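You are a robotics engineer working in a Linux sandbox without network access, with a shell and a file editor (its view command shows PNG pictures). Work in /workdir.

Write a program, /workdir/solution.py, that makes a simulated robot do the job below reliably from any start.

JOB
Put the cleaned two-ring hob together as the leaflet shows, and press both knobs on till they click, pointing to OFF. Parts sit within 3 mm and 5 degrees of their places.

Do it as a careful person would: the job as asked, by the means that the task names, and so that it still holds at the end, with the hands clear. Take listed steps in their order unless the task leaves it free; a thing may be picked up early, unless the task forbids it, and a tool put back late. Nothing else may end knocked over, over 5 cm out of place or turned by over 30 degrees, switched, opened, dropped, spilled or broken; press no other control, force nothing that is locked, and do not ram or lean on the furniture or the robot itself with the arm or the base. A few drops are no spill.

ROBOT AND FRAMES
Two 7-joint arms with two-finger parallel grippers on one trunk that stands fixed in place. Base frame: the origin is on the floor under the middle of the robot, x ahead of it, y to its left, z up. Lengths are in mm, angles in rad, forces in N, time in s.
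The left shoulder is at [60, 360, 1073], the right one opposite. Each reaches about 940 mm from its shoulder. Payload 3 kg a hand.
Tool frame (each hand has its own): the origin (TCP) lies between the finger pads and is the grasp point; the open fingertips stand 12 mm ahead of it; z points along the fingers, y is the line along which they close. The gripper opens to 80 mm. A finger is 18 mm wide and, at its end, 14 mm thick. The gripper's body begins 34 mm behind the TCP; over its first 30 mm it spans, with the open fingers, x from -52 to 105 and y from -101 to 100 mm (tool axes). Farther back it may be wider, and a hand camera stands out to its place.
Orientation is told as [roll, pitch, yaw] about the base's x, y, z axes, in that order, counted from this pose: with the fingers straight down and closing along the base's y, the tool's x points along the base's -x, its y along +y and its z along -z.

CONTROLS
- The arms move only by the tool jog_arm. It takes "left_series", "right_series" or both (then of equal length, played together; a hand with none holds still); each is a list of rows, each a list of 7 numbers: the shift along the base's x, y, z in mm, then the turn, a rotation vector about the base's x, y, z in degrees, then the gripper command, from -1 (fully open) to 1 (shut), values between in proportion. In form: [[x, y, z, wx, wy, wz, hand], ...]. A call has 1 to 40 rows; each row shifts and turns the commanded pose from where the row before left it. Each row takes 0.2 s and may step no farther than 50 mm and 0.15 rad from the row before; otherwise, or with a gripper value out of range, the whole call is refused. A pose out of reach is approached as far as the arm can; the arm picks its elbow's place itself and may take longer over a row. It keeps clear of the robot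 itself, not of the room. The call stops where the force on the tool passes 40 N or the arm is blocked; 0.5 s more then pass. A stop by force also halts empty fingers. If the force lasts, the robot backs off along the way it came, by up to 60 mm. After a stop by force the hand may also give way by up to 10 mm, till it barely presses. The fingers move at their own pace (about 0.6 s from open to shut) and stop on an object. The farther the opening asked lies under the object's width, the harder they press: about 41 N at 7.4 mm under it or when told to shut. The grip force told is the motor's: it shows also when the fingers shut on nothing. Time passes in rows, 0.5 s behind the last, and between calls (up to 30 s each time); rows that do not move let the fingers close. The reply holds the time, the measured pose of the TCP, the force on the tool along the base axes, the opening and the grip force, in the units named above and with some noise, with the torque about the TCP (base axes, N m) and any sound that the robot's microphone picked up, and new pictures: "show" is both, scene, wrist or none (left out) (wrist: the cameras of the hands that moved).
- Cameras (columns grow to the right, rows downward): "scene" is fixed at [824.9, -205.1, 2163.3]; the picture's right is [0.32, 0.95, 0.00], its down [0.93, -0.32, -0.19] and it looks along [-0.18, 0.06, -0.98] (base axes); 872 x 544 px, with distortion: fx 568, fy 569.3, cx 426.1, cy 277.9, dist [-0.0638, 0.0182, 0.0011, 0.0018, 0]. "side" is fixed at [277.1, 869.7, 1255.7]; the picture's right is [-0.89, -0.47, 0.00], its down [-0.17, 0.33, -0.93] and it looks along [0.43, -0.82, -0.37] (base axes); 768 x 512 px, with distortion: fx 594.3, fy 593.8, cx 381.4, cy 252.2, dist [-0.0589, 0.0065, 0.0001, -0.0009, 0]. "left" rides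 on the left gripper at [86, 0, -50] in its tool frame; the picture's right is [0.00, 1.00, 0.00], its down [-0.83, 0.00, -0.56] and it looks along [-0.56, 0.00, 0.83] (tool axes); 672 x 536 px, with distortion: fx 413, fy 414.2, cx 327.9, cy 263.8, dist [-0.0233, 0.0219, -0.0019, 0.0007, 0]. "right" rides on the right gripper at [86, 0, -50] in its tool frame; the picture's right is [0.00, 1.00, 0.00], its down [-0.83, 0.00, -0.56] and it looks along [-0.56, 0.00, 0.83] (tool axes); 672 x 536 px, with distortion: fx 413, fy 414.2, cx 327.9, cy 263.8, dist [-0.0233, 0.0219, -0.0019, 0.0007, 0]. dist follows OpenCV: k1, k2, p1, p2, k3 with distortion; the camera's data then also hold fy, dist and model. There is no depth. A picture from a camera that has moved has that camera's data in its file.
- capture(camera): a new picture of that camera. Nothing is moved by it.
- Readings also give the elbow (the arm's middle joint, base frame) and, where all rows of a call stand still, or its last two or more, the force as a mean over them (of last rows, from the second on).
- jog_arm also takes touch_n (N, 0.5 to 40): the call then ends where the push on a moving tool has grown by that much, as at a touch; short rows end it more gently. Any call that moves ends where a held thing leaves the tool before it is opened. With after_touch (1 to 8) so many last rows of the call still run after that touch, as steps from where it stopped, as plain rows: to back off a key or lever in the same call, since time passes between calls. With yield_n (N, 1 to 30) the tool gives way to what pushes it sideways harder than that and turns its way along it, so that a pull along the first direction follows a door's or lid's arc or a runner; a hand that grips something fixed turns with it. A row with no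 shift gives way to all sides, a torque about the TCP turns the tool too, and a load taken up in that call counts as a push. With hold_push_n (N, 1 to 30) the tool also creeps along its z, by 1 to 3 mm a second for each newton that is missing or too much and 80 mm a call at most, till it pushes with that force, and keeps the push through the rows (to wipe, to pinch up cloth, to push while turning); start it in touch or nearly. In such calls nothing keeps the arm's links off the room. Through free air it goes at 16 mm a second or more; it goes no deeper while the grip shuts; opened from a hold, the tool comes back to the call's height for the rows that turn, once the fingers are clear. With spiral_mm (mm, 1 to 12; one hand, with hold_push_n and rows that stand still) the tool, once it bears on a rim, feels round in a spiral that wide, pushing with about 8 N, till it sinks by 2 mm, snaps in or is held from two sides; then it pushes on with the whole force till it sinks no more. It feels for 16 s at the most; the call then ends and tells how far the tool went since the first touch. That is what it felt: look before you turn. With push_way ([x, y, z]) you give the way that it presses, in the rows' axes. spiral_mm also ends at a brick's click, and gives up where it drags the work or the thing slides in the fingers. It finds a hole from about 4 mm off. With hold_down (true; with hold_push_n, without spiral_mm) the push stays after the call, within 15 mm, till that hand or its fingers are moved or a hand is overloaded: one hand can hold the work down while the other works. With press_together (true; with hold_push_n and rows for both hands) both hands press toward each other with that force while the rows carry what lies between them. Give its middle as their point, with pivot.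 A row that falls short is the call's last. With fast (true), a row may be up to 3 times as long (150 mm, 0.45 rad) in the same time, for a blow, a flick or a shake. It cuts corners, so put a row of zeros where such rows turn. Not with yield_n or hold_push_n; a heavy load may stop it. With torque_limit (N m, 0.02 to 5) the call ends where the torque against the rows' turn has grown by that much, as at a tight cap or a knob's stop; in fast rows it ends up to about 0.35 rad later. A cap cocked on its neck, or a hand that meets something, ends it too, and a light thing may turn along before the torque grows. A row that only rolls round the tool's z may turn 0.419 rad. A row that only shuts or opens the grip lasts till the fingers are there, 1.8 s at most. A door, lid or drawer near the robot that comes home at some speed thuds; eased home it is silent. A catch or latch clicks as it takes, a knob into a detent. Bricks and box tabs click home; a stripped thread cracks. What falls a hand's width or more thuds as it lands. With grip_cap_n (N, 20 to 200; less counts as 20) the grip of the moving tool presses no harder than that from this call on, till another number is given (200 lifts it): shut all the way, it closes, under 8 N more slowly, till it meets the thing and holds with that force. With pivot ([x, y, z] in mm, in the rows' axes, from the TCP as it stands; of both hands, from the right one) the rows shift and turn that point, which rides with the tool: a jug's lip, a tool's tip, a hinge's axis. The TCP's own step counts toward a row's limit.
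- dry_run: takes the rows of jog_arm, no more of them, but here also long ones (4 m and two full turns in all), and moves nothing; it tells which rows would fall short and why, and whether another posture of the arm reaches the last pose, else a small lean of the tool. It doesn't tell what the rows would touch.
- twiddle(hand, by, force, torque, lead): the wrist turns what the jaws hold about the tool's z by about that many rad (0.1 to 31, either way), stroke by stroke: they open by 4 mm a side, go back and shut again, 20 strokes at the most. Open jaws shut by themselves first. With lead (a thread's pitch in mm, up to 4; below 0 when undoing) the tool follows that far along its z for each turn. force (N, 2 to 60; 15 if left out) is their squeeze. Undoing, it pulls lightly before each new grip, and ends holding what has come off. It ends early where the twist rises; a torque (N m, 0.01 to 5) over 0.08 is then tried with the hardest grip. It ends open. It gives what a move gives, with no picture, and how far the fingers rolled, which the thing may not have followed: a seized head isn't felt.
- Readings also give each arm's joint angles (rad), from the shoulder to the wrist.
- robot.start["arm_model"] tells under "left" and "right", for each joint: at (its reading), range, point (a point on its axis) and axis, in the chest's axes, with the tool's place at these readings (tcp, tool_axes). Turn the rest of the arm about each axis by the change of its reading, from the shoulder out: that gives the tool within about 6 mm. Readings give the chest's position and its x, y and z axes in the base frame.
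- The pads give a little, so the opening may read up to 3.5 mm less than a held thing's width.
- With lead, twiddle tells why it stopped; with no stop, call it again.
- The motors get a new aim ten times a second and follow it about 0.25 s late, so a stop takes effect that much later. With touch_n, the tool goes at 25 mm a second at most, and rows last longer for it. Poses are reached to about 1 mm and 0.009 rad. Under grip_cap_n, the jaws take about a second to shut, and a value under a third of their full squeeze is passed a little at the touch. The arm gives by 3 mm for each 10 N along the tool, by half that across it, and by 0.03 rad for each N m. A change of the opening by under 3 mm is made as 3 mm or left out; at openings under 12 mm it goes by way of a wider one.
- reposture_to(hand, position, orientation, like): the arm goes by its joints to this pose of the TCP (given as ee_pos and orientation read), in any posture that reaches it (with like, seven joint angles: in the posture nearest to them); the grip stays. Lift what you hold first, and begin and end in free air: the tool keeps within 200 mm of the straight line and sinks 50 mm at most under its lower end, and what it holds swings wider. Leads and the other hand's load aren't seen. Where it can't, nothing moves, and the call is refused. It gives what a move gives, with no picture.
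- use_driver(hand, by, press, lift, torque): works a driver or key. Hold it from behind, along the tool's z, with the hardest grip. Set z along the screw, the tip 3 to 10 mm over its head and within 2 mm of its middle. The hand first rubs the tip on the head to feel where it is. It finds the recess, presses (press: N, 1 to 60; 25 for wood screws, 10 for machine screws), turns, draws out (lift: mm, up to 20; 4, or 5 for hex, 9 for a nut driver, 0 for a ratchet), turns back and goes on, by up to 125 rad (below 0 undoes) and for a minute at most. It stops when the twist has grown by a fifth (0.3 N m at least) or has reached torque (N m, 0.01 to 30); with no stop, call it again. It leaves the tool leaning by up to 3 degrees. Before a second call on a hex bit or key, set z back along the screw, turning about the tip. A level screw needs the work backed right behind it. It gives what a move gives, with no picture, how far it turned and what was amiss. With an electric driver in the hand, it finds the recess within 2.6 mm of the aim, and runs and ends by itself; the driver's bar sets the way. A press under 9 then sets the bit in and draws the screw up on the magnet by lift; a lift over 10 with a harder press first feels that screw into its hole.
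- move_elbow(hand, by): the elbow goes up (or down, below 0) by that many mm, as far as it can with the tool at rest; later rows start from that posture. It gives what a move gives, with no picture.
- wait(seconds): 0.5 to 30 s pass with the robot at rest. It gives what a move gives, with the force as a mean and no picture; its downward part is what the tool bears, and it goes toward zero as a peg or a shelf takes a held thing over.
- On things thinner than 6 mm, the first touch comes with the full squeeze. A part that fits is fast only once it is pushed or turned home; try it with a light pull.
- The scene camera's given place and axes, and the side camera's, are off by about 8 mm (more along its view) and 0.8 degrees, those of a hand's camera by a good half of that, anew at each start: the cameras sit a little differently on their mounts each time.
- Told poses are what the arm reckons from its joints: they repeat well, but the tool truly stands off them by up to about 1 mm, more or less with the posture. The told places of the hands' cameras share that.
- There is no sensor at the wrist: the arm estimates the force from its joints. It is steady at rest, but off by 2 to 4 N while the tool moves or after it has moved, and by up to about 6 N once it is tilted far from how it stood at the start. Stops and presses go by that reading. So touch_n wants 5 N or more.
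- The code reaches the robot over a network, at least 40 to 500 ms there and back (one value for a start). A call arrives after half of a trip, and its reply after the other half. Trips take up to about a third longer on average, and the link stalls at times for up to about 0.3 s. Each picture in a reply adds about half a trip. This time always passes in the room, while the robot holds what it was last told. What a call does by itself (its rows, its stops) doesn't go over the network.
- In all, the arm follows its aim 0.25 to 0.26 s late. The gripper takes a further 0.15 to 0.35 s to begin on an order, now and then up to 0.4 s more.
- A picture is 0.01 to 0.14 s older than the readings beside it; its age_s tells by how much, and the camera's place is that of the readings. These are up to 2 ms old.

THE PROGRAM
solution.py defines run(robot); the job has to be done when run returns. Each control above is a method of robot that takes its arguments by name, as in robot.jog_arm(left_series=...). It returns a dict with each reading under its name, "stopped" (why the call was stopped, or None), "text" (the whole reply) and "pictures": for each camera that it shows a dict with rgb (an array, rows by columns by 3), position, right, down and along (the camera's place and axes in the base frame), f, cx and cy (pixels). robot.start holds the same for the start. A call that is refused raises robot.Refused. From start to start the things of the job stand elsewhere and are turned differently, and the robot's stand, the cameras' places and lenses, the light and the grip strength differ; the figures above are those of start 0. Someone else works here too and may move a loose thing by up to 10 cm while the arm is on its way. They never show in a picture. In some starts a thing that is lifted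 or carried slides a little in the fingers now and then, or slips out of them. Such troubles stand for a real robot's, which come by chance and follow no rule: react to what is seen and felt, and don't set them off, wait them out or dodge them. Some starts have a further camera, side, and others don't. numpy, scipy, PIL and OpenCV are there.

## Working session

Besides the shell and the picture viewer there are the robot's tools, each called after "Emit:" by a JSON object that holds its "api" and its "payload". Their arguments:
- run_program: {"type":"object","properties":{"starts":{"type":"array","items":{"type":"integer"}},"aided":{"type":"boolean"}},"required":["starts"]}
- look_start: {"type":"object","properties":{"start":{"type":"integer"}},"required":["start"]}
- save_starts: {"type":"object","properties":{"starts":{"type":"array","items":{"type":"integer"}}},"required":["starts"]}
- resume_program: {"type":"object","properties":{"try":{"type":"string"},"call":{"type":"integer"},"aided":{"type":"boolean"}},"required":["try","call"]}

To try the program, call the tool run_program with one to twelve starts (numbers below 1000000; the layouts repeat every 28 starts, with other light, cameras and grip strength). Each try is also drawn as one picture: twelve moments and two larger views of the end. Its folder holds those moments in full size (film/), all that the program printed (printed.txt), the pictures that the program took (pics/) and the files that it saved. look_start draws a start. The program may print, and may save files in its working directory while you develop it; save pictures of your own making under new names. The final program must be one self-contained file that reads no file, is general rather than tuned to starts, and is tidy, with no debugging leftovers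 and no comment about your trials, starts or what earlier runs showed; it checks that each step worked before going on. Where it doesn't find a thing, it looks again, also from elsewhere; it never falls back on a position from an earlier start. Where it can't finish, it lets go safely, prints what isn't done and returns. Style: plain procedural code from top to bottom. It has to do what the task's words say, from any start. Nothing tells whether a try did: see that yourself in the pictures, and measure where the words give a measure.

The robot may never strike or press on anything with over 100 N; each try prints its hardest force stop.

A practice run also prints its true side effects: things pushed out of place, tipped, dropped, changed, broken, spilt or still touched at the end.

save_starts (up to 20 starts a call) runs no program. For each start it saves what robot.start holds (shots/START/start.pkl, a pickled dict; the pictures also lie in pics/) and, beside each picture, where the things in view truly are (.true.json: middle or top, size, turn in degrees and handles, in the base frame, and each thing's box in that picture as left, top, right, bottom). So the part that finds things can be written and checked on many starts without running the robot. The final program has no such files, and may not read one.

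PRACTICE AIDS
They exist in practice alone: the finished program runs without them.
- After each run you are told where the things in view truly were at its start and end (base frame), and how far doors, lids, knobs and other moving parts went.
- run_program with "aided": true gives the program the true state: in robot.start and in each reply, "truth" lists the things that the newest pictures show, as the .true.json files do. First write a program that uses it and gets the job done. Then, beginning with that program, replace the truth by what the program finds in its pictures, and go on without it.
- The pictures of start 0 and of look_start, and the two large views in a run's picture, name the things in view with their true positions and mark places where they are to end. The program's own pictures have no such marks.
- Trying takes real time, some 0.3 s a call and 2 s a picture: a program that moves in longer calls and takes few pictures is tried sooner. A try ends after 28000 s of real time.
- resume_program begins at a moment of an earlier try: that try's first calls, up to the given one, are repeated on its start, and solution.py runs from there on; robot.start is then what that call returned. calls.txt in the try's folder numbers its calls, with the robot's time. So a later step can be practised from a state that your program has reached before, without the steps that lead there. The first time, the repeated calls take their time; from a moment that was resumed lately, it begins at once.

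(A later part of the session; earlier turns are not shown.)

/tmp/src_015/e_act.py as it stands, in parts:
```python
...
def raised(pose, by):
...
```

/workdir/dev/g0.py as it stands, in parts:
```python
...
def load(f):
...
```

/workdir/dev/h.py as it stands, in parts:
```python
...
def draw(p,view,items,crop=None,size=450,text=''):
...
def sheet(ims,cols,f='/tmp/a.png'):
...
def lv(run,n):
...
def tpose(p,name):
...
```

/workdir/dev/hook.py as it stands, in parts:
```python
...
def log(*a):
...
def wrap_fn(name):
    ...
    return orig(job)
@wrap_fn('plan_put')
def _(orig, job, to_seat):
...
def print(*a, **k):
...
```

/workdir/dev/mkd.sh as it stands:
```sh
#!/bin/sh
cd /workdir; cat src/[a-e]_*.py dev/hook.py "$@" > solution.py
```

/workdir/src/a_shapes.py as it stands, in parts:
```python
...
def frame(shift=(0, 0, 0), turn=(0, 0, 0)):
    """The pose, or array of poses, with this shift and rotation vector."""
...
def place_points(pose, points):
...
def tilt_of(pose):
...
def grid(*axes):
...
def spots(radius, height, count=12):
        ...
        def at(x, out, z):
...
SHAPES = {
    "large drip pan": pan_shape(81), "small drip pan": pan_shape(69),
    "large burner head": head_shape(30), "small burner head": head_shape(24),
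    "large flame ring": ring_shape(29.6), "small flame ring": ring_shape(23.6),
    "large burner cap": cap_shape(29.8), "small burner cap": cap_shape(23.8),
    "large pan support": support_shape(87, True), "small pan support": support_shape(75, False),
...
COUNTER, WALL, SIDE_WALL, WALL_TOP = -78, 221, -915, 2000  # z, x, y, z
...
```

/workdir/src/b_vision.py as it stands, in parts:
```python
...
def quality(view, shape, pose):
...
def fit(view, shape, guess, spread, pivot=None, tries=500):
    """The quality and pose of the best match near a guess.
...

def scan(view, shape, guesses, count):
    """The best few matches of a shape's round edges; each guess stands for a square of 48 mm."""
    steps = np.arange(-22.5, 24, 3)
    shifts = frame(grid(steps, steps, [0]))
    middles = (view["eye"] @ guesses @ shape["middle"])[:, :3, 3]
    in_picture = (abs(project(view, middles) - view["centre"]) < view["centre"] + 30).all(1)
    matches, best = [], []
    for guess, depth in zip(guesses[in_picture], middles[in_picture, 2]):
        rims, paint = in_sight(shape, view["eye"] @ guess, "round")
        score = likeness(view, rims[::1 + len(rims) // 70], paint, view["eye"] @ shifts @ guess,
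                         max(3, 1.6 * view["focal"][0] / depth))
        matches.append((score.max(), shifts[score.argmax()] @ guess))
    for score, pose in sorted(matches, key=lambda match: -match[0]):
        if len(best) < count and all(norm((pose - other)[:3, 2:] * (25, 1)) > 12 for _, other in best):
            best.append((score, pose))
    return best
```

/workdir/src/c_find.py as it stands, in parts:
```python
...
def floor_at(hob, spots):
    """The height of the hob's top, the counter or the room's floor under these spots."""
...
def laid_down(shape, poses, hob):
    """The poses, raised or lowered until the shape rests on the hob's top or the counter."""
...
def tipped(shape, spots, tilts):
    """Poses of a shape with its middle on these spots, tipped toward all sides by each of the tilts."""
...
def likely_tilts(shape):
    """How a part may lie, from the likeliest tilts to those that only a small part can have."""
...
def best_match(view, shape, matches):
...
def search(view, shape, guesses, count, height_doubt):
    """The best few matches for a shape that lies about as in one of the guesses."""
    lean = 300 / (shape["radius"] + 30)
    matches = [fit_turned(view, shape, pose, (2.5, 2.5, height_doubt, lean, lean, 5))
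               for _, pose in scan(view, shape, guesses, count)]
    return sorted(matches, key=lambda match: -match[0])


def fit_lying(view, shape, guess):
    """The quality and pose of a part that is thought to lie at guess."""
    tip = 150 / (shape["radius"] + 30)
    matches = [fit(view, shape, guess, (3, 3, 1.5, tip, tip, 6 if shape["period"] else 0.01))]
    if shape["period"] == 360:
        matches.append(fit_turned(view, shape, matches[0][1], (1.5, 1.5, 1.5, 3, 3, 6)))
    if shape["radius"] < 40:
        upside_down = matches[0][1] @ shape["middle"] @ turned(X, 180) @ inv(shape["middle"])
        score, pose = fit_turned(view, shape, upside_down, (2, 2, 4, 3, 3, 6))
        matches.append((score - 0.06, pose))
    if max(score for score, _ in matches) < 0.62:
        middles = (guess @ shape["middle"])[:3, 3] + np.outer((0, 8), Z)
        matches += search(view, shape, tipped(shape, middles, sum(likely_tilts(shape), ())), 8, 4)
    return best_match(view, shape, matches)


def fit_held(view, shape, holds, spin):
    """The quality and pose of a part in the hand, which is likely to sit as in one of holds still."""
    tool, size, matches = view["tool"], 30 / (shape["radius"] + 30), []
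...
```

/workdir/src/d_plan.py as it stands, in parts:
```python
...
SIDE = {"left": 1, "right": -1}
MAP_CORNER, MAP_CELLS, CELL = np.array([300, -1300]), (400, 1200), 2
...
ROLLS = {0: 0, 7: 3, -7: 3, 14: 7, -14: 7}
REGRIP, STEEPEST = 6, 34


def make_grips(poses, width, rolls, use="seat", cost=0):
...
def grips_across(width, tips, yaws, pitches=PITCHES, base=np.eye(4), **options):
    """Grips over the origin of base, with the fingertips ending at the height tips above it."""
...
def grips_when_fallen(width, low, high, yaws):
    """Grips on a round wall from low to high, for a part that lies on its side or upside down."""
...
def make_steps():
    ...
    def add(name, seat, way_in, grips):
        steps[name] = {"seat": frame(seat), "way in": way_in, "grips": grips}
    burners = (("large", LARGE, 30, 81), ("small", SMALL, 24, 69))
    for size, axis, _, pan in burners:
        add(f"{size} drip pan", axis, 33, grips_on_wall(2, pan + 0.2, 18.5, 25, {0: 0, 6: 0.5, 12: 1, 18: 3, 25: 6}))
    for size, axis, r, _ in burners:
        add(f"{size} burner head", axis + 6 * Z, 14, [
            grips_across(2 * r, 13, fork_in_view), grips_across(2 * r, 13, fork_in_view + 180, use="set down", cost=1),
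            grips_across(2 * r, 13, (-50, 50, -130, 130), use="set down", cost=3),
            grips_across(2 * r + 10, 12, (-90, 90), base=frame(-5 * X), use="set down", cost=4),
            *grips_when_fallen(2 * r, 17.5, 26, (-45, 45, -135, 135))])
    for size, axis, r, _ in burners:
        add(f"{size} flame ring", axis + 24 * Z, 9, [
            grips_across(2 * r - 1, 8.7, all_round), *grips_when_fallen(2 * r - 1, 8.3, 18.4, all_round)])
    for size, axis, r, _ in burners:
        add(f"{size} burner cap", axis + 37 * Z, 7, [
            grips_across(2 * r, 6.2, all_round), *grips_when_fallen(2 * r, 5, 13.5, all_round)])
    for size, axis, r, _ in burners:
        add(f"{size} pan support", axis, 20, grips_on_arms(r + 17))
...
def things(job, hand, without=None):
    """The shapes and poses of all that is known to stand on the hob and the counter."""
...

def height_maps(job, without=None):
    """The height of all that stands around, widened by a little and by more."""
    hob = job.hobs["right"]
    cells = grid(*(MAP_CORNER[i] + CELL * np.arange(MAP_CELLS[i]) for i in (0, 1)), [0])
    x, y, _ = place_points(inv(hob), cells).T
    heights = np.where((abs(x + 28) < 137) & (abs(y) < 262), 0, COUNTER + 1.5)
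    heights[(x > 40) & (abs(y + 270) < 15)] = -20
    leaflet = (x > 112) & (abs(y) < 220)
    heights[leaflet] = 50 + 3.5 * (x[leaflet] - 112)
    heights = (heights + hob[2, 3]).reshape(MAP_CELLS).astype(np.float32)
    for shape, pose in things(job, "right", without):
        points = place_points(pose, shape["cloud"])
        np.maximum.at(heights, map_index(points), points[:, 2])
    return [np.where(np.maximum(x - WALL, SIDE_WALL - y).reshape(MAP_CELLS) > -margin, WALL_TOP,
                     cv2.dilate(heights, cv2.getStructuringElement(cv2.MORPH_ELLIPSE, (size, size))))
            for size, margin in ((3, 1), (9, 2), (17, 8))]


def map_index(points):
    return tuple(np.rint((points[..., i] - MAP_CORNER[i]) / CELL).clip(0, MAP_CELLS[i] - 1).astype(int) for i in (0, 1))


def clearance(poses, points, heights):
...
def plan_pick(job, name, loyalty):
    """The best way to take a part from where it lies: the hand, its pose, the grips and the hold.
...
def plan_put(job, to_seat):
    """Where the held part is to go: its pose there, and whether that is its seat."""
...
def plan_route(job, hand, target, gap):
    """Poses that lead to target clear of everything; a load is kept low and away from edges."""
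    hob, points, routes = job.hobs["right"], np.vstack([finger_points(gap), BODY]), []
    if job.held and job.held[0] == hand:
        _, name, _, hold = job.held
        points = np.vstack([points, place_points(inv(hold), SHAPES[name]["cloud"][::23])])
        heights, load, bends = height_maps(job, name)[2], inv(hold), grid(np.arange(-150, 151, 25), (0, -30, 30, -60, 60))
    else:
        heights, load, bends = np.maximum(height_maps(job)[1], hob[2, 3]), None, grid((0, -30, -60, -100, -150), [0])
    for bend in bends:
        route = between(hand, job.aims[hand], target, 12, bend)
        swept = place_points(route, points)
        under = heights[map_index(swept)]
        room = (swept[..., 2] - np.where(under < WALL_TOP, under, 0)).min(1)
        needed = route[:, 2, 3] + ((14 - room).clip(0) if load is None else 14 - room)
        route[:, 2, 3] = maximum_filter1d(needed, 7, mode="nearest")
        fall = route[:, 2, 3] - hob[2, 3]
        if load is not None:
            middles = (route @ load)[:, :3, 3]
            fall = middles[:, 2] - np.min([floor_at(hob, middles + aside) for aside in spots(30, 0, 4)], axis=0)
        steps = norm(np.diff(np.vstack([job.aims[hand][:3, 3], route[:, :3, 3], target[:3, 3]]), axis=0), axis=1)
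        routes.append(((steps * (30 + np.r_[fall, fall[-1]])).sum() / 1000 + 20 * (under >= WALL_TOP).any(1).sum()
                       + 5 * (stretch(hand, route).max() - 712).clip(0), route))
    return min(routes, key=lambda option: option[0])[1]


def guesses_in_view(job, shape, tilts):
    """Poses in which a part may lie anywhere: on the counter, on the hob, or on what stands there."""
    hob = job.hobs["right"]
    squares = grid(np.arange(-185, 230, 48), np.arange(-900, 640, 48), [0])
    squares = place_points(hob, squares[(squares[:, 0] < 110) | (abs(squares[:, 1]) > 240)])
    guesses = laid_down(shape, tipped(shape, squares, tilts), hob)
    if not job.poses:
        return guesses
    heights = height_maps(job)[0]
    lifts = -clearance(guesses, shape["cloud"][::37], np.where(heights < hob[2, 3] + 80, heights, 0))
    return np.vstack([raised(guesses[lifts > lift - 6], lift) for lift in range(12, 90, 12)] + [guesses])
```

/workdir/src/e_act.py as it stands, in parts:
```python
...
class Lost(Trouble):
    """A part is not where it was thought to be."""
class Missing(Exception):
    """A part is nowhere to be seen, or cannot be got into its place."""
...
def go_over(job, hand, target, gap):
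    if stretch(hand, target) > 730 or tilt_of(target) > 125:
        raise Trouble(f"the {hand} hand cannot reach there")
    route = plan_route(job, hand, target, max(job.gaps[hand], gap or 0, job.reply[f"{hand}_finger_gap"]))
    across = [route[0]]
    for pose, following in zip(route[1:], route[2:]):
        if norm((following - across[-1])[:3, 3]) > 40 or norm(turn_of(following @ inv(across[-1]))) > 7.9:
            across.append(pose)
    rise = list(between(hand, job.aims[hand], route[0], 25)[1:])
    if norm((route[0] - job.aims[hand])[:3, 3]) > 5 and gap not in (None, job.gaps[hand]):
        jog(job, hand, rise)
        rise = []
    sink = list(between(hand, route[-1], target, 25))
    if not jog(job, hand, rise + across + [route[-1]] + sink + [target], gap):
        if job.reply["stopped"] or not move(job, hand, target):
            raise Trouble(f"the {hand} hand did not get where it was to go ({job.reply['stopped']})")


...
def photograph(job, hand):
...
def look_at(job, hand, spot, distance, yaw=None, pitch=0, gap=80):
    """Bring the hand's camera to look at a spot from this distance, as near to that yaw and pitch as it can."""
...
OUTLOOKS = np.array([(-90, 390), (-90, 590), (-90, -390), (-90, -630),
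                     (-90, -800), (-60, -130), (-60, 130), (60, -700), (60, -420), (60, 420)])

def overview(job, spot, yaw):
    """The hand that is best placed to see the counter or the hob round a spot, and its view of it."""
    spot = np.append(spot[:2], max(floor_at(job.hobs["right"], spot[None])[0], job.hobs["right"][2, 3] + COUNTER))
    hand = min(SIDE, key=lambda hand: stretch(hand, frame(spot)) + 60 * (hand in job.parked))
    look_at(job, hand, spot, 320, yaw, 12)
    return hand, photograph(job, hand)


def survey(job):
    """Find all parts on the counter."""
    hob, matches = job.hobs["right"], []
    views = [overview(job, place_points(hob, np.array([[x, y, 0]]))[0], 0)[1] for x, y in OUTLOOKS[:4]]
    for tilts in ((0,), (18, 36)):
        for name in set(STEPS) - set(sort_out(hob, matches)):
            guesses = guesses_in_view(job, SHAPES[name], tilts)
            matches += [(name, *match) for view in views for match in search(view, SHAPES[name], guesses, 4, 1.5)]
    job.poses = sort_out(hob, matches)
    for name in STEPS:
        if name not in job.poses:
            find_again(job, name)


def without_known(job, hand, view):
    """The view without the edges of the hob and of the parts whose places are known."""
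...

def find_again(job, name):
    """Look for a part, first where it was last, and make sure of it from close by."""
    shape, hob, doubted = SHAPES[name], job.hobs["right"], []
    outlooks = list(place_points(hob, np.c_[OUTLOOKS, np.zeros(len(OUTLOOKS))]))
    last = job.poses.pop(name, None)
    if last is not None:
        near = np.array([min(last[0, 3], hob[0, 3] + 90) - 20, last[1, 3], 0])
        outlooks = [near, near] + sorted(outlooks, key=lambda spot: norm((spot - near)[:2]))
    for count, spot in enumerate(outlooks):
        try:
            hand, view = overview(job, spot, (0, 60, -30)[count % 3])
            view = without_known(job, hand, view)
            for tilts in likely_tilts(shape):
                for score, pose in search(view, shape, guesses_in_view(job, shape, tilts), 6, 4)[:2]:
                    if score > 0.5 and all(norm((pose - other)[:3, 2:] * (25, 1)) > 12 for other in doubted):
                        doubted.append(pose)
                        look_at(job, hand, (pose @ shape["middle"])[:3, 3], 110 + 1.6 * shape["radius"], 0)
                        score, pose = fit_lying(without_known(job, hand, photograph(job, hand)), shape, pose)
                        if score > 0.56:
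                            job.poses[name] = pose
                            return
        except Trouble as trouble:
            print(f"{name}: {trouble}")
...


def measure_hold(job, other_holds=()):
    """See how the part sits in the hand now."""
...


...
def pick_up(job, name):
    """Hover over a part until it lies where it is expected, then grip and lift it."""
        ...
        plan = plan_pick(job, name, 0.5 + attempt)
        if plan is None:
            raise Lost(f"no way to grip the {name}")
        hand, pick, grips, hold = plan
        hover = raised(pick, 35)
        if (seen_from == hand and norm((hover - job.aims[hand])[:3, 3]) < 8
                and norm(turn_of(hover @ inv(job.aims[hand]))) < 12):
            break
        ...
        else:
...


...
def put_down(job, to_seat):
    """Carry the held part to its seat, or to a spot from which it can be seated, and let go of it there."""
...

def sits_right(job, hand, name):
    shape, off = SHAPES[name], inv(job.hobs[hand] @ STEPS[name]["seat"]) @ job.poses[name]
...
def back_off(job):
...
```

View /tmp/a.png

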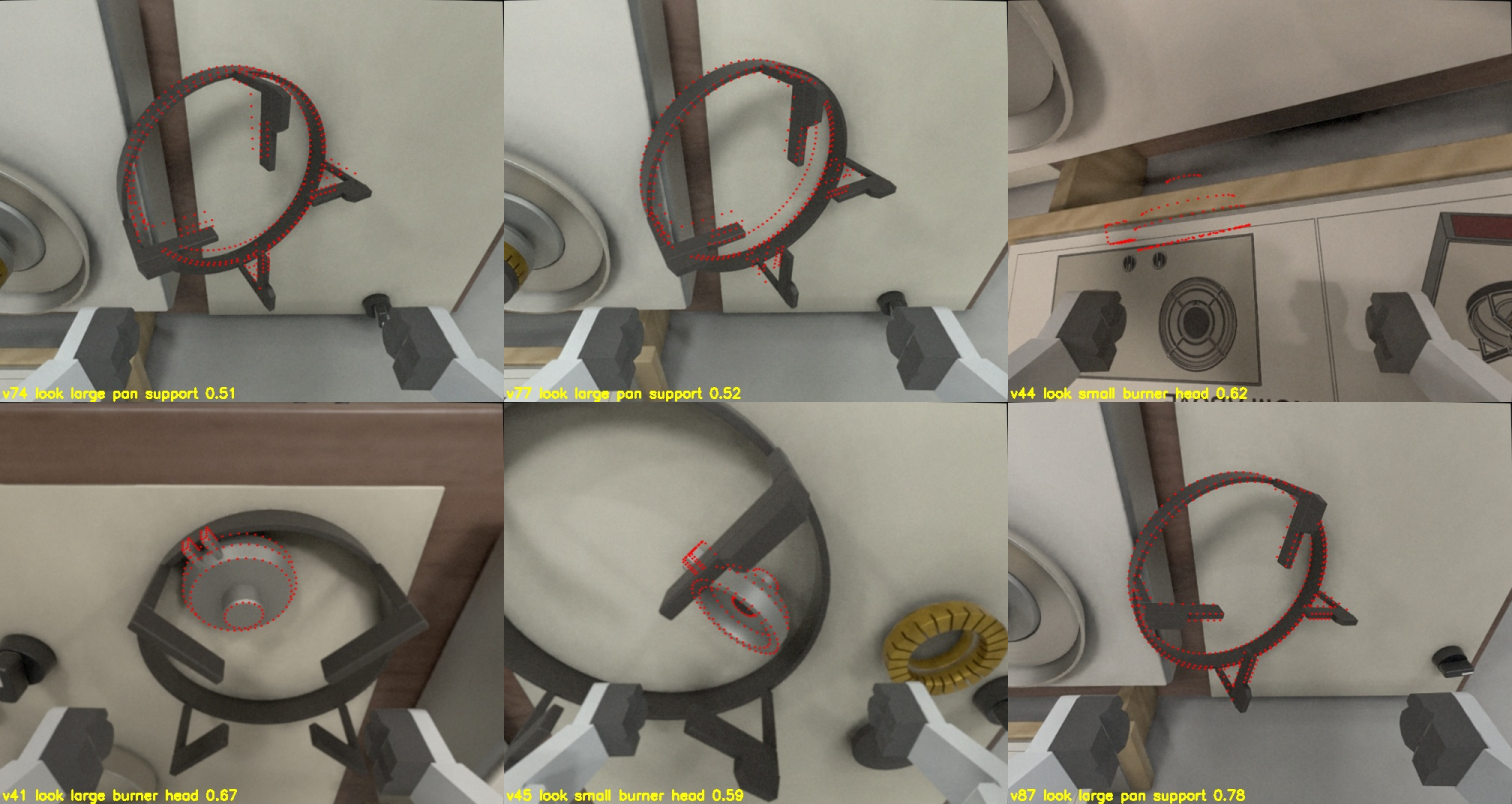

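```bash
cd /workdir && export OMP_NUM_THREADS=1 && python - <<'E'
s=open('src/d_plan.py').read()
a=s.index("def height_maps"); b=s.index("def map_index")
s=s[:a]+'''def ground_map(job, without=None):
    """Where the map's cells lie in the hob's frame, and the height of all that a part could lie on."""
    hob = job.hobs["right"]
    cells = grid(*(MAP_CORNER[i] + CELL * np.arange(MAP_CELLS[i]) for i in (0, 1)), [0])
    x, y, _ = place_points(inv(hob), cells).T.reshape(3, *MAP_CELLS)
    heights = np.where((abs(x + 28) < 137) & (abs(y) < 262), 0, COUNTER + 1.5)
    heights[(x > 40) & (abs(y + 270) < 15)] = -20
    heights = (heights + hob[2, 3]).astype(np.float32)
    for shape, pose in things(job, "right", without):
        points = place_points(pose, shape["cloud"])
        np.maximum.at(heights, map_index(points), points[:, 2])
    return x, y, heights


def widened(heights, cells):
    return cv2.dilate(heights, cv2.getStructuringElement(cv2.MORPH_ELLIPSE, (cells, cells)))


def height_maps(job, without=None):
    """The height of all that stands around, with the leaflet and the walls, widened by a little and by more."""
    x, y, heights = ground_map(job, without)
    leaflet = (x > 112) & (abs(y) < 220)
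    heights[leaflet] = job.hobs["right"][2, 3] + 50 + 3.5 * (x[leaflet] - 112)
    return [np.where(np.maximum(x - WALL, SIDE_WALL - y) > -margin, WALL_TOP, widened(heights, cells))
            for cells, margin in ((3, 1), (9, 2), (17, 8))]


'''+s[b:]
a=s.index("def guesses_in_view")
s=s[:a]+'''def guesses_in_view(job, shape, tilts):
    """Poses in which a part may lie anywhere: on the counter, on the hob, or on what stands there."""
    hob = job.hobs["right"]
    squares = grid(np.arange(-185, 230, 48), np.arange(-900, 640, 48), [0])
    squares = place_points(hob, squares[(squares[:, 0] < 110) | (abs(squares[:, 1]) > 240)])
    guesses = laid_down(shape, tipped(shape, squares, tilts), hob)
    if not job.poses:
        return guesses
    lifts = -clearance(guesses, shape["cloud"][::37], widened(ground_map(job)[2], 3))
    return np.vstack([raised(guesses[lifts > lift - 6], lift) for lift in range(12, 90, 12)] + [guesses])


def is_resting(job, shape, pose, leeway):
    """Whether a part in this pose would lie on something, neither afloat nor sunk."""
    points = place_points(pose, shape["cloud"][::7])
    return (clearance(pose, shape["cloud"][::7], widened(ground_map(job)[2], 9)) < leeway
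            and points[:, 2].min() > floor_at(job.hobs["right"], points).min() - leeway)


def in_the_way(job, name):
    """A loose part without which the named one could be gripped, if there is one."""
    loose = [other for other in job.poses if other != name and other not in job.seated]
    for other in sorted(loose, key=lambda other: norm((job.poses[other] - job.poses[name])[:2, 3]) - SHAPES[other]["radius"])[:3]:
        rest = {key: pose for key, pose in job.poses.items() if key != other}
        if plan_pick(SimpleNamespace(**{**vars(job), "poses": rest}), name, 0) and plan_pick(job, other, 0):
            return other
'''
s=s.replace('''        steps[name] = {"seat": frame(seat), "way in": way_in, "grips": grips}
''','''        narrow = [dict(kind, opening=max(kind["width"] + 9, 15), cost=kind["cost"] + 3) for kind in grips]
        steps[name] = {"seat": frame(seat), "way in": way_in, "grips": grips + narrow}
''')
s=s.replace('''            *grips_when_fallen(2 * r, 17.5, 26, (-45, 45, -135, 135))])''','''            grips_across(2 * r / 3 - 1, 2, all_round, base=frame(11 * Z, 180 * X), use="hand over", cost=1),
            *grips_when_fallen(2 * r, 17.5, 26, (-45, 45, -135, 135))])''')
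s=s.replace("grid(np.arange(-150, 151, 25), (0, -30, 30, -60, 60))","grid(np.arange(-150, 211, 30), (0, -35, 35, -70, 70))")
s=s.replace('''            fall = middles[:, 2] - np.min([floor_at(hob, middles + aside) for aside in spots(30, 0, 4)], axis=0)
''','''            fall = middles[:, 2] - np.mean([floor_at(hob, middles + aside) for aside in NEARBY], axis=0)
            for other in set(job.poses) - {name, *job.seated}:
                fall += 150 * (norm((middles - job.poses[other][:3, 3])[:, :2], axis=1) < SHAPES[other]["radius"] + 20)
''')
s=s.replace("REGRIP, STEEPEST = 6, 34\n","REGRIP, STEEPEST = 6, 34\nNEARBY = np.vstack([spots(radius, 0, 6) for radius in (30, 60, 100)])\n")
s=s.replace("a load is kept low and away from edges.","a load is kept low and away from edges and loose parts.")
open('src/d_plan.py','w').write(s)

s=open('src/c_find.py').read()
s=s.replace('''    if max(score for score, _ in matches) < 0.62:
        middles = (guess @ shape["middle"])[:3, 3] + np.outer((0, 8), Z)
        matches += search(view, shape, tipped(shape, middles, sum(likely_tilts(shape), ())), 8, 4)
    return best_match(view, shape, matches)
''','''    if max(score for score, _ in matches) < 0.62:
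        middles = (guess @ shape["middle"])[:3, 3] + np.outer((0, 8), Z)
        matches += search(view, shape, tipped(shape, middles, sum(likely_tilts(shape), ())), 8, 4)
        _, pose = best_match(view, shape, matches)
        ray = (inv(view["eye"]) - pose)[:3, 3]
        matches += [fit(view, shape, frame(part * ray) @ pose, spread) for part in (-0.09, -0.045, 0.045, 0.09)]
    return best_match(view, shape, matches)
''')
s=s.replace('''    matches = [fit(view, shape, guess, (3, 3, 1.5, tip, tip, 6 if shape["period"] else 0.01))]
''','''    spread = (3, 3, 1.5, tip, tip, 6 if shape["period"] else 0.01)
    matches = [fit(view, shape, guess, spread)]
''')
open('src/c_find.py','w').write(s)

s=open('src/e_act.py').read()
a=s.index("def find_again"); b=s.index("def measure_hold")
s=s[:a]+'''def likely_poses(job, view, shape):
    """Poses in which a view seems to show a part, the likeliest first."""
    doubtful = []
    for tilts in likely_tilts(shape):
        for score, pose in search(view, shape, guesses_in_view(job, shape, tilts), 6, 4):
            if score > 0.5 and is_resting(job, shape, pose, 10):
                if score > 0.66:
                    yield pose
                else:
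                    doubtful.append((score, pose))
    yield from (pose for _, pose in sorted(doubtful, key=lambda match: -match[0])[:3])


def find_again(job, name):
    """Look for a part, first where it was last, and make sure of it from close by."""
    shape, hob, tried, best = SHAPES[name], job.hobs["right"], [], (0, None)
    outlooks = list(place_points(hob, np.c_[OUTLOOKS, np.zeros(len(OUTLOOKS))]))
    last = job.poses.pop(name, None)
    if last is not None:
        near = np.array([min(last[0, 3], hob[0, 3] + 90) - 20, last[1, 3], 0])
        outlooks = [near, near] + sorted(outlooks, key=lambda spot: norm((spot - near)[:2]))
    for count, spot in enumerate(outlooks):
        try:
            hand, view = overview(job, spot, (0, 60, -30)[count % 3])
            for pose in likely_poses(job, without_known(job, hand, view), shape):
                if sum(norm((pose - other)[:3, 2:] * (25, 1)) < 12 for other in tried) < 2:
                    tried.append(pose)
                    look_at(job, hand, (pose @ shape["middle"])[:3, 3], 110 + 1.6 * shape["radius"], (0, -50, 50)[count % 3])
                    score, pose = fit_lying(without_known(job, hand, photograph(job, hand)), shape, pose)
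                    if score > best[0] and is_resting(job, shape, pose, 6):
                        best = score, pose
                if best[0] > 0.66:
                    break
        except Trouble as trouble:
            print(f"{name}: {trouble}")
        if best[0] > max(0.66 - 0.03 * count, 0.55):
            job.poses[name] = best[1]
            return
    raise Missing(f"the {name} was not found")


'''+s[b:]
s=s.replace('''        if plan is None:
            raise Lost(f"no way to grip the {name}")
''','''        if plan is None:
            other = in_the_way(job, name)
            if other:
                move_aside(job, other)
            raise Lost(f"there was no room to grip the {name}")
''')
s=s.replace('''def sits_right(''','''def move_aside(job, name):
    """Set a part that is in the way down on a free spot."""
    for _ in range(3):
        try:
            if not job.held:
                pick_up(job, name)
            return put_down(job, to_seat=False)
        except Trouble as trouble:
            print(f"{name}: {trouble}")
            back_off(job)
            if isinstance(trouble, Lost):
                find_again(job, name)
    raise Missing(f"the {name} could not be moved out of the way")


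def sits_right(''')
s=s.replace('''    across = [route[0]]
    for pose, following in zip(route[1:], route[2:]):
        if norm((following - across[-1])[:3, 3]) > 40 or''','''    across, stride = [route[0]], 26 if job.held else 40
    for pose, following in zip(route[1:], route[2:]):
        if norm((following - across[-1])[:3, 3]) > stride or''')
open('src/e_act.py','w').write(s)
E
cat > /tmp/t4.py <<'E'
exec(open('/workdir/dev/h.py').read())
def jobof(p): return SimpleNamespace(hobs=p['hobs'],poses=dict(p['poses']),seated=p['seated'],held=None,picked_at=None,failed_picks=[],aims={h:p['tool'] for h in SIDE})
name='large pan support'
for n,g in ((74,frame((709.4,238.7,847.7),(0,0,0))),):
    p,v=lv('018_start12',n-1); job=jobof(p); t0=time.time()
    for P in likely_poses(job,without_known(job,p['hand'],v),SHAPES[name]):
        print('cand',P[:3,3],tilt_of(P),time.time()-t0)
        p2,v2=lv('018_start12',n); s,Q=fit_lying(without_known(job,p2['hand'],v2),SHAPES[name],P); print(s,(Q@SHAPES[name]['middle'])[:3,3],tilt_of(Q),is_resting(job,SHAPES[name],Q,6),time.time()-t0)
for run,n,name in (('018_start15',43,'small burner head'),('018_start20',37,'small burner head'),('018_start18',40,'large burner head'),('018_start23',44,'small burner head'),('018_start16',110,'left knob')):
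    p,v=lv(run,n); job=jobof(p); t0=time.time(); T=tpose(p,name); print(run,'true',None if T is None else T[:3,3])
    for P in likely_poses(job,without_known(job,p['hand'],v),SHAPES[name]):
        print('   cand',P[:3,3],'%.0f q%.2f %.0fs'%(tilt_of(P),quality(v,SHAPES[name],P),time.time()-t0))
for run,n,name in (('018_start18',41,'large burner head'),('018_start23',45,'small burner head')):
    p,v=lv(run,n); job=jobof(p); T=tpose(p,name); s,P=max((search(v,SHAPES[name],tipped(SHAPES[name],(T@SHAPES[name]['middle'])[None,:3,3],(t,)),4,4)[0] for t in (36,56,162)),key=lambda m:m[0]); job.poses[name]=P
    t0=time.time(); pl=plan_pick(job,name,0); print(run,s,tilt_of(P),pl and (pl[0],tilt_of(pl[1]),pl[2]['width'],pl[2]['opening'],pl[2]['use']),in_the_way(job,name),time.time()-t0)
    o=in_the_way(job,name)
    if o:
        pl=plan_pick(job,o,0); job.held=(pl[0],o,pl[2],pl[3]); job.picked_at=pl[1]; print(plan_put(job,False)[0][:3,3],job.poses[o][:3,3])
E
python /tmp/t4.py
```

```text
cand [699.85 238.98 861.88] 27.94655139334484 28.71016025543213
0.7748629427831153 [697.85 256.55 897.27] 28.265910778984477 True 29.161686658859253
cand [694.01 240.12 869.79] 29.31343592911034 29.213080883026123
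0.7826907391419758 [697.8  256.83 897.93] 28.550219146642554 True 29.5836660861969
018_start15 true [605.92  92.87 898.  ]
   cand [609.76  99.37 902.39] 41 q0.73 13s
   cand [608.22  99.75 902.77] 41 q0.70 14s
   cand [541.75 119.68 889.11] 61 q0.71 64s
   cand [546.99 126.57 879.4 ] 61 q0.71 64s
   cand [533.13  95.9  909.04] 64 q0.65 64s
   cand [897.65 278.52 834.38] 35 q0.61 64s
   cand [540.64  69.7  893.62] 68 q0.61 64s
018_start20 true [595.    41.09 898.  ]
   cand [594.55  42.04 898.46] 0 q0.73 2s
   cand [595.7   42.26 897.13] 1 q0.73 14s
   cand [593.86  41.94 899.21] 0 q0.73 14s
   cand [603.73  39.71 898.57] 24 q0.67 14s
   cand [ 545.05 -192.04  890.47] 58 q0.69 66s
   cand [ 548.58 -198.68  881.43] 64 q0.67 66s
   cand [783.25 132.54 899.35] 34 q0.66 66s
   cand [ 554.17 -172.82  871.3 ] 63 q0.65 66s
   cand [ 546.26 -185.53  886.14] 68 q0.62 66s
018_start18 true [ 601.71 -469.58  831.  ]
   cand [ 542.92 -278.27  898.84] 63 q0.77 50s
   cand [ 547.05 -275.96  888.17] 65 q0.70 50s
   cand [ 612.04 -461.1   859.44] 167 q0.63 50s
   cand [ 611.67 -460.72  860.3 ] 167 q0.63 50s
   cand [ 615.45 -464.25  850.98] 174 q0.60 50s
018_start23 true [654.03 352.57 823.  ]
   cand [555.67 136.84 862.49] 62 q0.63 46s
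   cand [654.01 359.74 824.82] 42 q0.54 46s
   cand [652.28 359.17 826.47] 42 q0.54 46s
018_start16 true [ 569.   -575.    822.65]
   cand [772.82  65.13 990.48] 30 q0.62 36s
   cand [782.3   82.84 980.77] 31 q0.55 36s
   cand [677.71  71.54 959.1 ] 140 q0.52 36s
018_start18 0.7011694622547452 167.12739162113482 ('right', np.float64(3.961905295639637), 19.0, 41.0, 'hand over') small pan support 0.2948920726776123
[ 756.48 -469.99  821.54] [ 646.39 -449.83  822.5 ]
018_start23 0.6007023141930911 42.01554000432708 None large pan support 0.26157498359680176
[810.23 309.56 821.19] [653.78 300.28 823.03]
```

```bash
cd /workdir && export OMP_NUM_THREADS=1 && rm -f /tmp/a.png && cat > /tmp/t5.py <<'E'
exec(open('/workdir/dev/h.py').read())
def jobof(p): return SimpleNamespace(hobs=p['hobs'],poses=dict(p['poses']),seated=p['seated'],held=None,picked_at=None,failed_picks=[],aims={h:p['tool'] for h in SIDE})
ims=[]
for run,n,name in [(('018_start15',43,'small burner head'),('018_start16',110,'left knob')),(('018_start18',40,'large burner head'),('018_start20',37,'small burner head'))][int(sys.argv[1])]:
    p,v=lv(run,n); job=jobof(p); t0=time.time(); T=tpose(p,name); print(run,'true',None if T is None else T[:3,3])
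    for P in likely_poses(job,without_known(job,p['hand'],v),SHAPES[name]):
        ray=(inv(v['eye'])-P)[:3,3]; c=ray@P[:3,2]/norm(ray)
        print('   cand',P[:3,3],'%.0f q%.2f cos %.2f %.0fs'%(tilt_of(P),quality(v,SHAPES[name],P),c,time.time()-t0))
        if norm(P[:3,3]-T[:3,3])>30: ims.append(draw(p,v,[(SHAPES[name],P)],True,200,'%s %.2f %.2f'%(run[-2:],quality(v,SHAPES[name],P),c)))
pickle.dump(ims,open('/tmp/ims%s.pkl'%sys.argv[1],'wb'))
E
(python /tmp/t5.py 0 > /tmp/p1.txt & python /tmp/t5.py 1 > /tmp/p2.txt; wait; cat /tmp/p1.txt /tmp/p2.txt); python -c "
exec(open('/workdir/dev/h.py').read())
sheet(sum((pickle.load(open('/tmp/ims%d.pkl'%i,'rb')) for i in (0,1)),[])[:14],7)"
```

```text
018_start15 true [605.92  92.87 898.  ]
   cand [609.76  99.38 902.39] 41 q0.73 cos 0.77 12s
   cand [608.02  99.73 903.43] 41 q0.71 cos 0.75 12s
   cand [542.57 118.58 889.92] 61 q0.71 cos 0.09 57s
   cand [536.33  96.41 903.67] 61 q0.69 cos 0.10 57s
   cand [541.16  68.97 893.91] 61 q0.68 cos 0.10 57s
   cand [546.73 121.48 879.55] 62 q0.67 cos 0.08 58s
   cand [556.53  67.42 866.37] 61 q0.67 cos 0.07 58s
   cand [546.72  69.51 881.21] 62 q0.62 cos 0.08 58s
   cand [609.49  92.65 899.62] 25 q0.57 cos 0.90 58s
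   cand [613.46  81.89 903.75] 41 q0.53 cos 0.96 58s
018_start16 true [ 569.   -575.    822.65]
   cand [772.83  65.11 990.48] 30 q0.62 cos 0.00 30s
   cand [782.29  82.84 980.78] 31 q0.55 cos -0.00 30s
   cand [678.04  71.64 958.65] 141 q0.51 cos -0.91 30s
018_start18 true [ 601.71 -469.58  831.  ]
   cand [ 544.   -283.19  896.71] 63 q0.75 cos 0.11 51s
   cand [ 546.84 -269.38  891.03] 63 q0.73 cos 0.11 51s
   cand [ 612.09 -461.14  859.34] 167 q0.63 cos -0.74 51s
   cand [ 611.64 -460.74  860.32] 167 q0.63 cos -0.73 51s
   cand [ 611.8  -461.67  858.03] 176 q0.61 cos -0.82 51s
018_start20 true [595.    41.09 898.  ]
   cand [594.59  42.02 898.45] 0 q0.73 cos 0.85 2s
   cand [595.7   42.27 897.12] 1 q0.73 cos 0.86 14s
   cand [592.37  42.15 900.32] 2 q0.73 cos 0.83 14s
   cand [ 555.3  -171.04  869.15] 63 q0.66 cos 0.07 64s
   cand [783.25 132.54 899.35] 34 q0.66 cos 0.06 64s
   cand [ 547.19 -184.63  884.04] 69 q0.63 cos -0.02 64s
```

View /tmp/a.png

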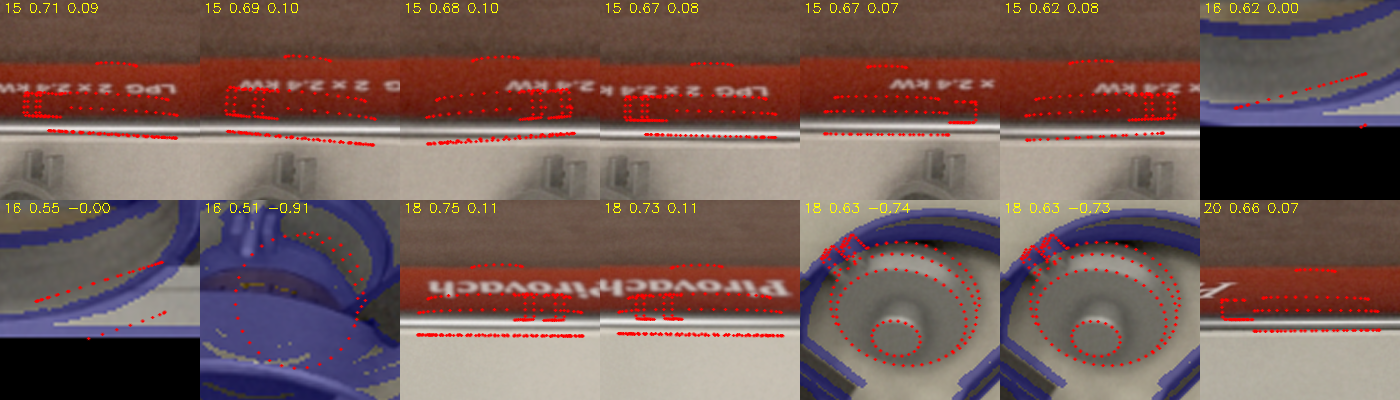

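```bash
cd /workdir && export OMP_NUM_THREADS=1 && python - <<'E'
s=open('src/b_vision.py').read()
s=s.replace('''def scan(view, shape, guesses, count):''','''def credit(view, pose):
    """How far a match can be trusted: seen edge-on, circles are mere lines, which fit anywhere."""
    seen_as = view["eye"] @ pose
    return min(1, 0.55 + 1.6 * abs(seen_as[:3, 2] @ seen_as[:3, 3]) / norm(seen_as[:3, 3]))


def scan(view, shape, guesses, count):''')
s=s.replace("matches.append((score.max(), shifts[score.argmax()] @ guess))","matches.append((score.max() * credit(view, guess), shifts[score.argmax()] @ guess))")
open('src/b_vision.py','w').write(s)
s=open('src/c_find.py').read()
s=s.replace('''    return sorted(matches, key=lambda match: -match[0])


def fit_lying''','''    return sorted(((score * credit(view, pose), pose) for score, pose in matches), key=lambda match: -match[0])


def fit_lying''')
open('src/c_find.py','w').write(s)
s=open('src/e_act.py').read()
s=s.replace('''def overview(job, spot, yaw):''','''def overview(job, spot, yaw=0, pitch=12):''').replace("look_at(job, hand, spot, 320, yaw, 12)","look_at(job, hand, spot, 320, yaw, pitch)")
s=s.replace("np.array([[x, y, 0]]))[0], 0)[1]","np.array([[x, y, 0]]))[0])[1]")
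s=s.replace("overview(job, spot, (0, 60, -30)[count % 3])","overview(job, spot, *((0, 12), (50, -5), (-50, -5))[count % 3])")
s=s.replace("outlooks = [near, near] + sorted","outlooks = [near] * 3 + sorted")
s=s.replace('''                    score, pose = fit_lying(without_known(job, hand, photograph(job, hand)), shape, pose)
                    if score > best[0] and is_resting(job, shape, pose, 6):
                        best = score, pose
''','''                    close_view = without_known(job, hand, photograph(job, hand))
                    score, pose = fit_lying(close_view, shape, pose)
                    if score * credit(close_view, pose) > best[0] and is_resting(job, shape, pose, 6):
                        best = score * credit(close_view, pose), pose
''')
open('src/e_act.py','w').write(s)
s=open('dev/hook.py').read()
s=s.replace("@wrap_fn('plan_put')","""@wrap_fn('move_aside')
def _(orig, job, name):
    log('PRINT : ASIDE', name)
    return orig(job, name)
@wrap_fn('plan_put')""")
open('dev/hook.py','w').write(s)
E
(python dev/t_route.py 0 1 2 3 19 22 > /tmp/p1.txt 2>&1 & python /tmp/t5.py 1 > /tmp/p2.txt; wait; cat /tmp/p1.txt /tmp/p2.txt); sh dev/mkd.sh dev/inject.py; python -c "exec(open('solution.py').read())"
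```

```text
0 4s lsupport: fall 78/141 wall 124 reach 645 | ssupport: fall 65/140 wall 145 reach 577 | wring: fall 79/158 wall 10 reach 709
1 4s lsupport: fall 67/140 wall 123 reach 647 | ssupport: fall 65/139 wall 146 reach 577 | wring: fall 80/156 wall 30 reach 712
2 4s lsupport: fall 65/141 wall 131 reach 650 | ssupport: fall 65/140 wall 145 reach 583 | wring: fall 80/156 wall 14 reach 705
3 4s lsupport: fall 65/141 wall 134 reach 646 | ssupport: fall 65/139 wall 111 reach 591 | wring: fall 80/156 wall 62 reach 714
19 4s lsupport: fall 65/141 wall 134 reach 670 | wring: fall 81/159 wall 25 reach 709 | lknob: fall 30/120 wall 30 reach 713
22 4s lcap: fall 56/108 wall 6 reach 692 | lsupport: fall 65/141 wall 131 reach 650 | ssupport: fall 65/140 wall 145 reach 583 | wring: fall 80/156 wall 26 reach 694
018_start18 true [ 601.71 -469.58  831.  ]
   cand [ 612.09 -461.14  859.34] 167 q0.63 cos -0.74 57s
   cand [ 611.64 -460.74  860.32] 167 q0.63 cos -0.73 57s
   cand [ 611.8  -461.67  858.03] 176 q0.61 cos -0.82 57s
018_start20 true [595.    41.09 898.  ]
   cand [594.59  42.02 898.45] 0 q0.73 cos 0.85 2s
   cand [595.7   42.27 897.12] 1 q0.73 cos 0.86 15s
   cand [592.37  42.15 900.32] 2 q0.73 cos 0.83 15s
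   cand [606.49  43.8  907.29] 45 q0.62 cos 0.98 73s
   cand [606.36  37.58 900.45] 38 q0.62 cos 0.94 73s
   cand [603.7   45.69 921.5 ] 177 q0.60 cos -0.83 73s
```

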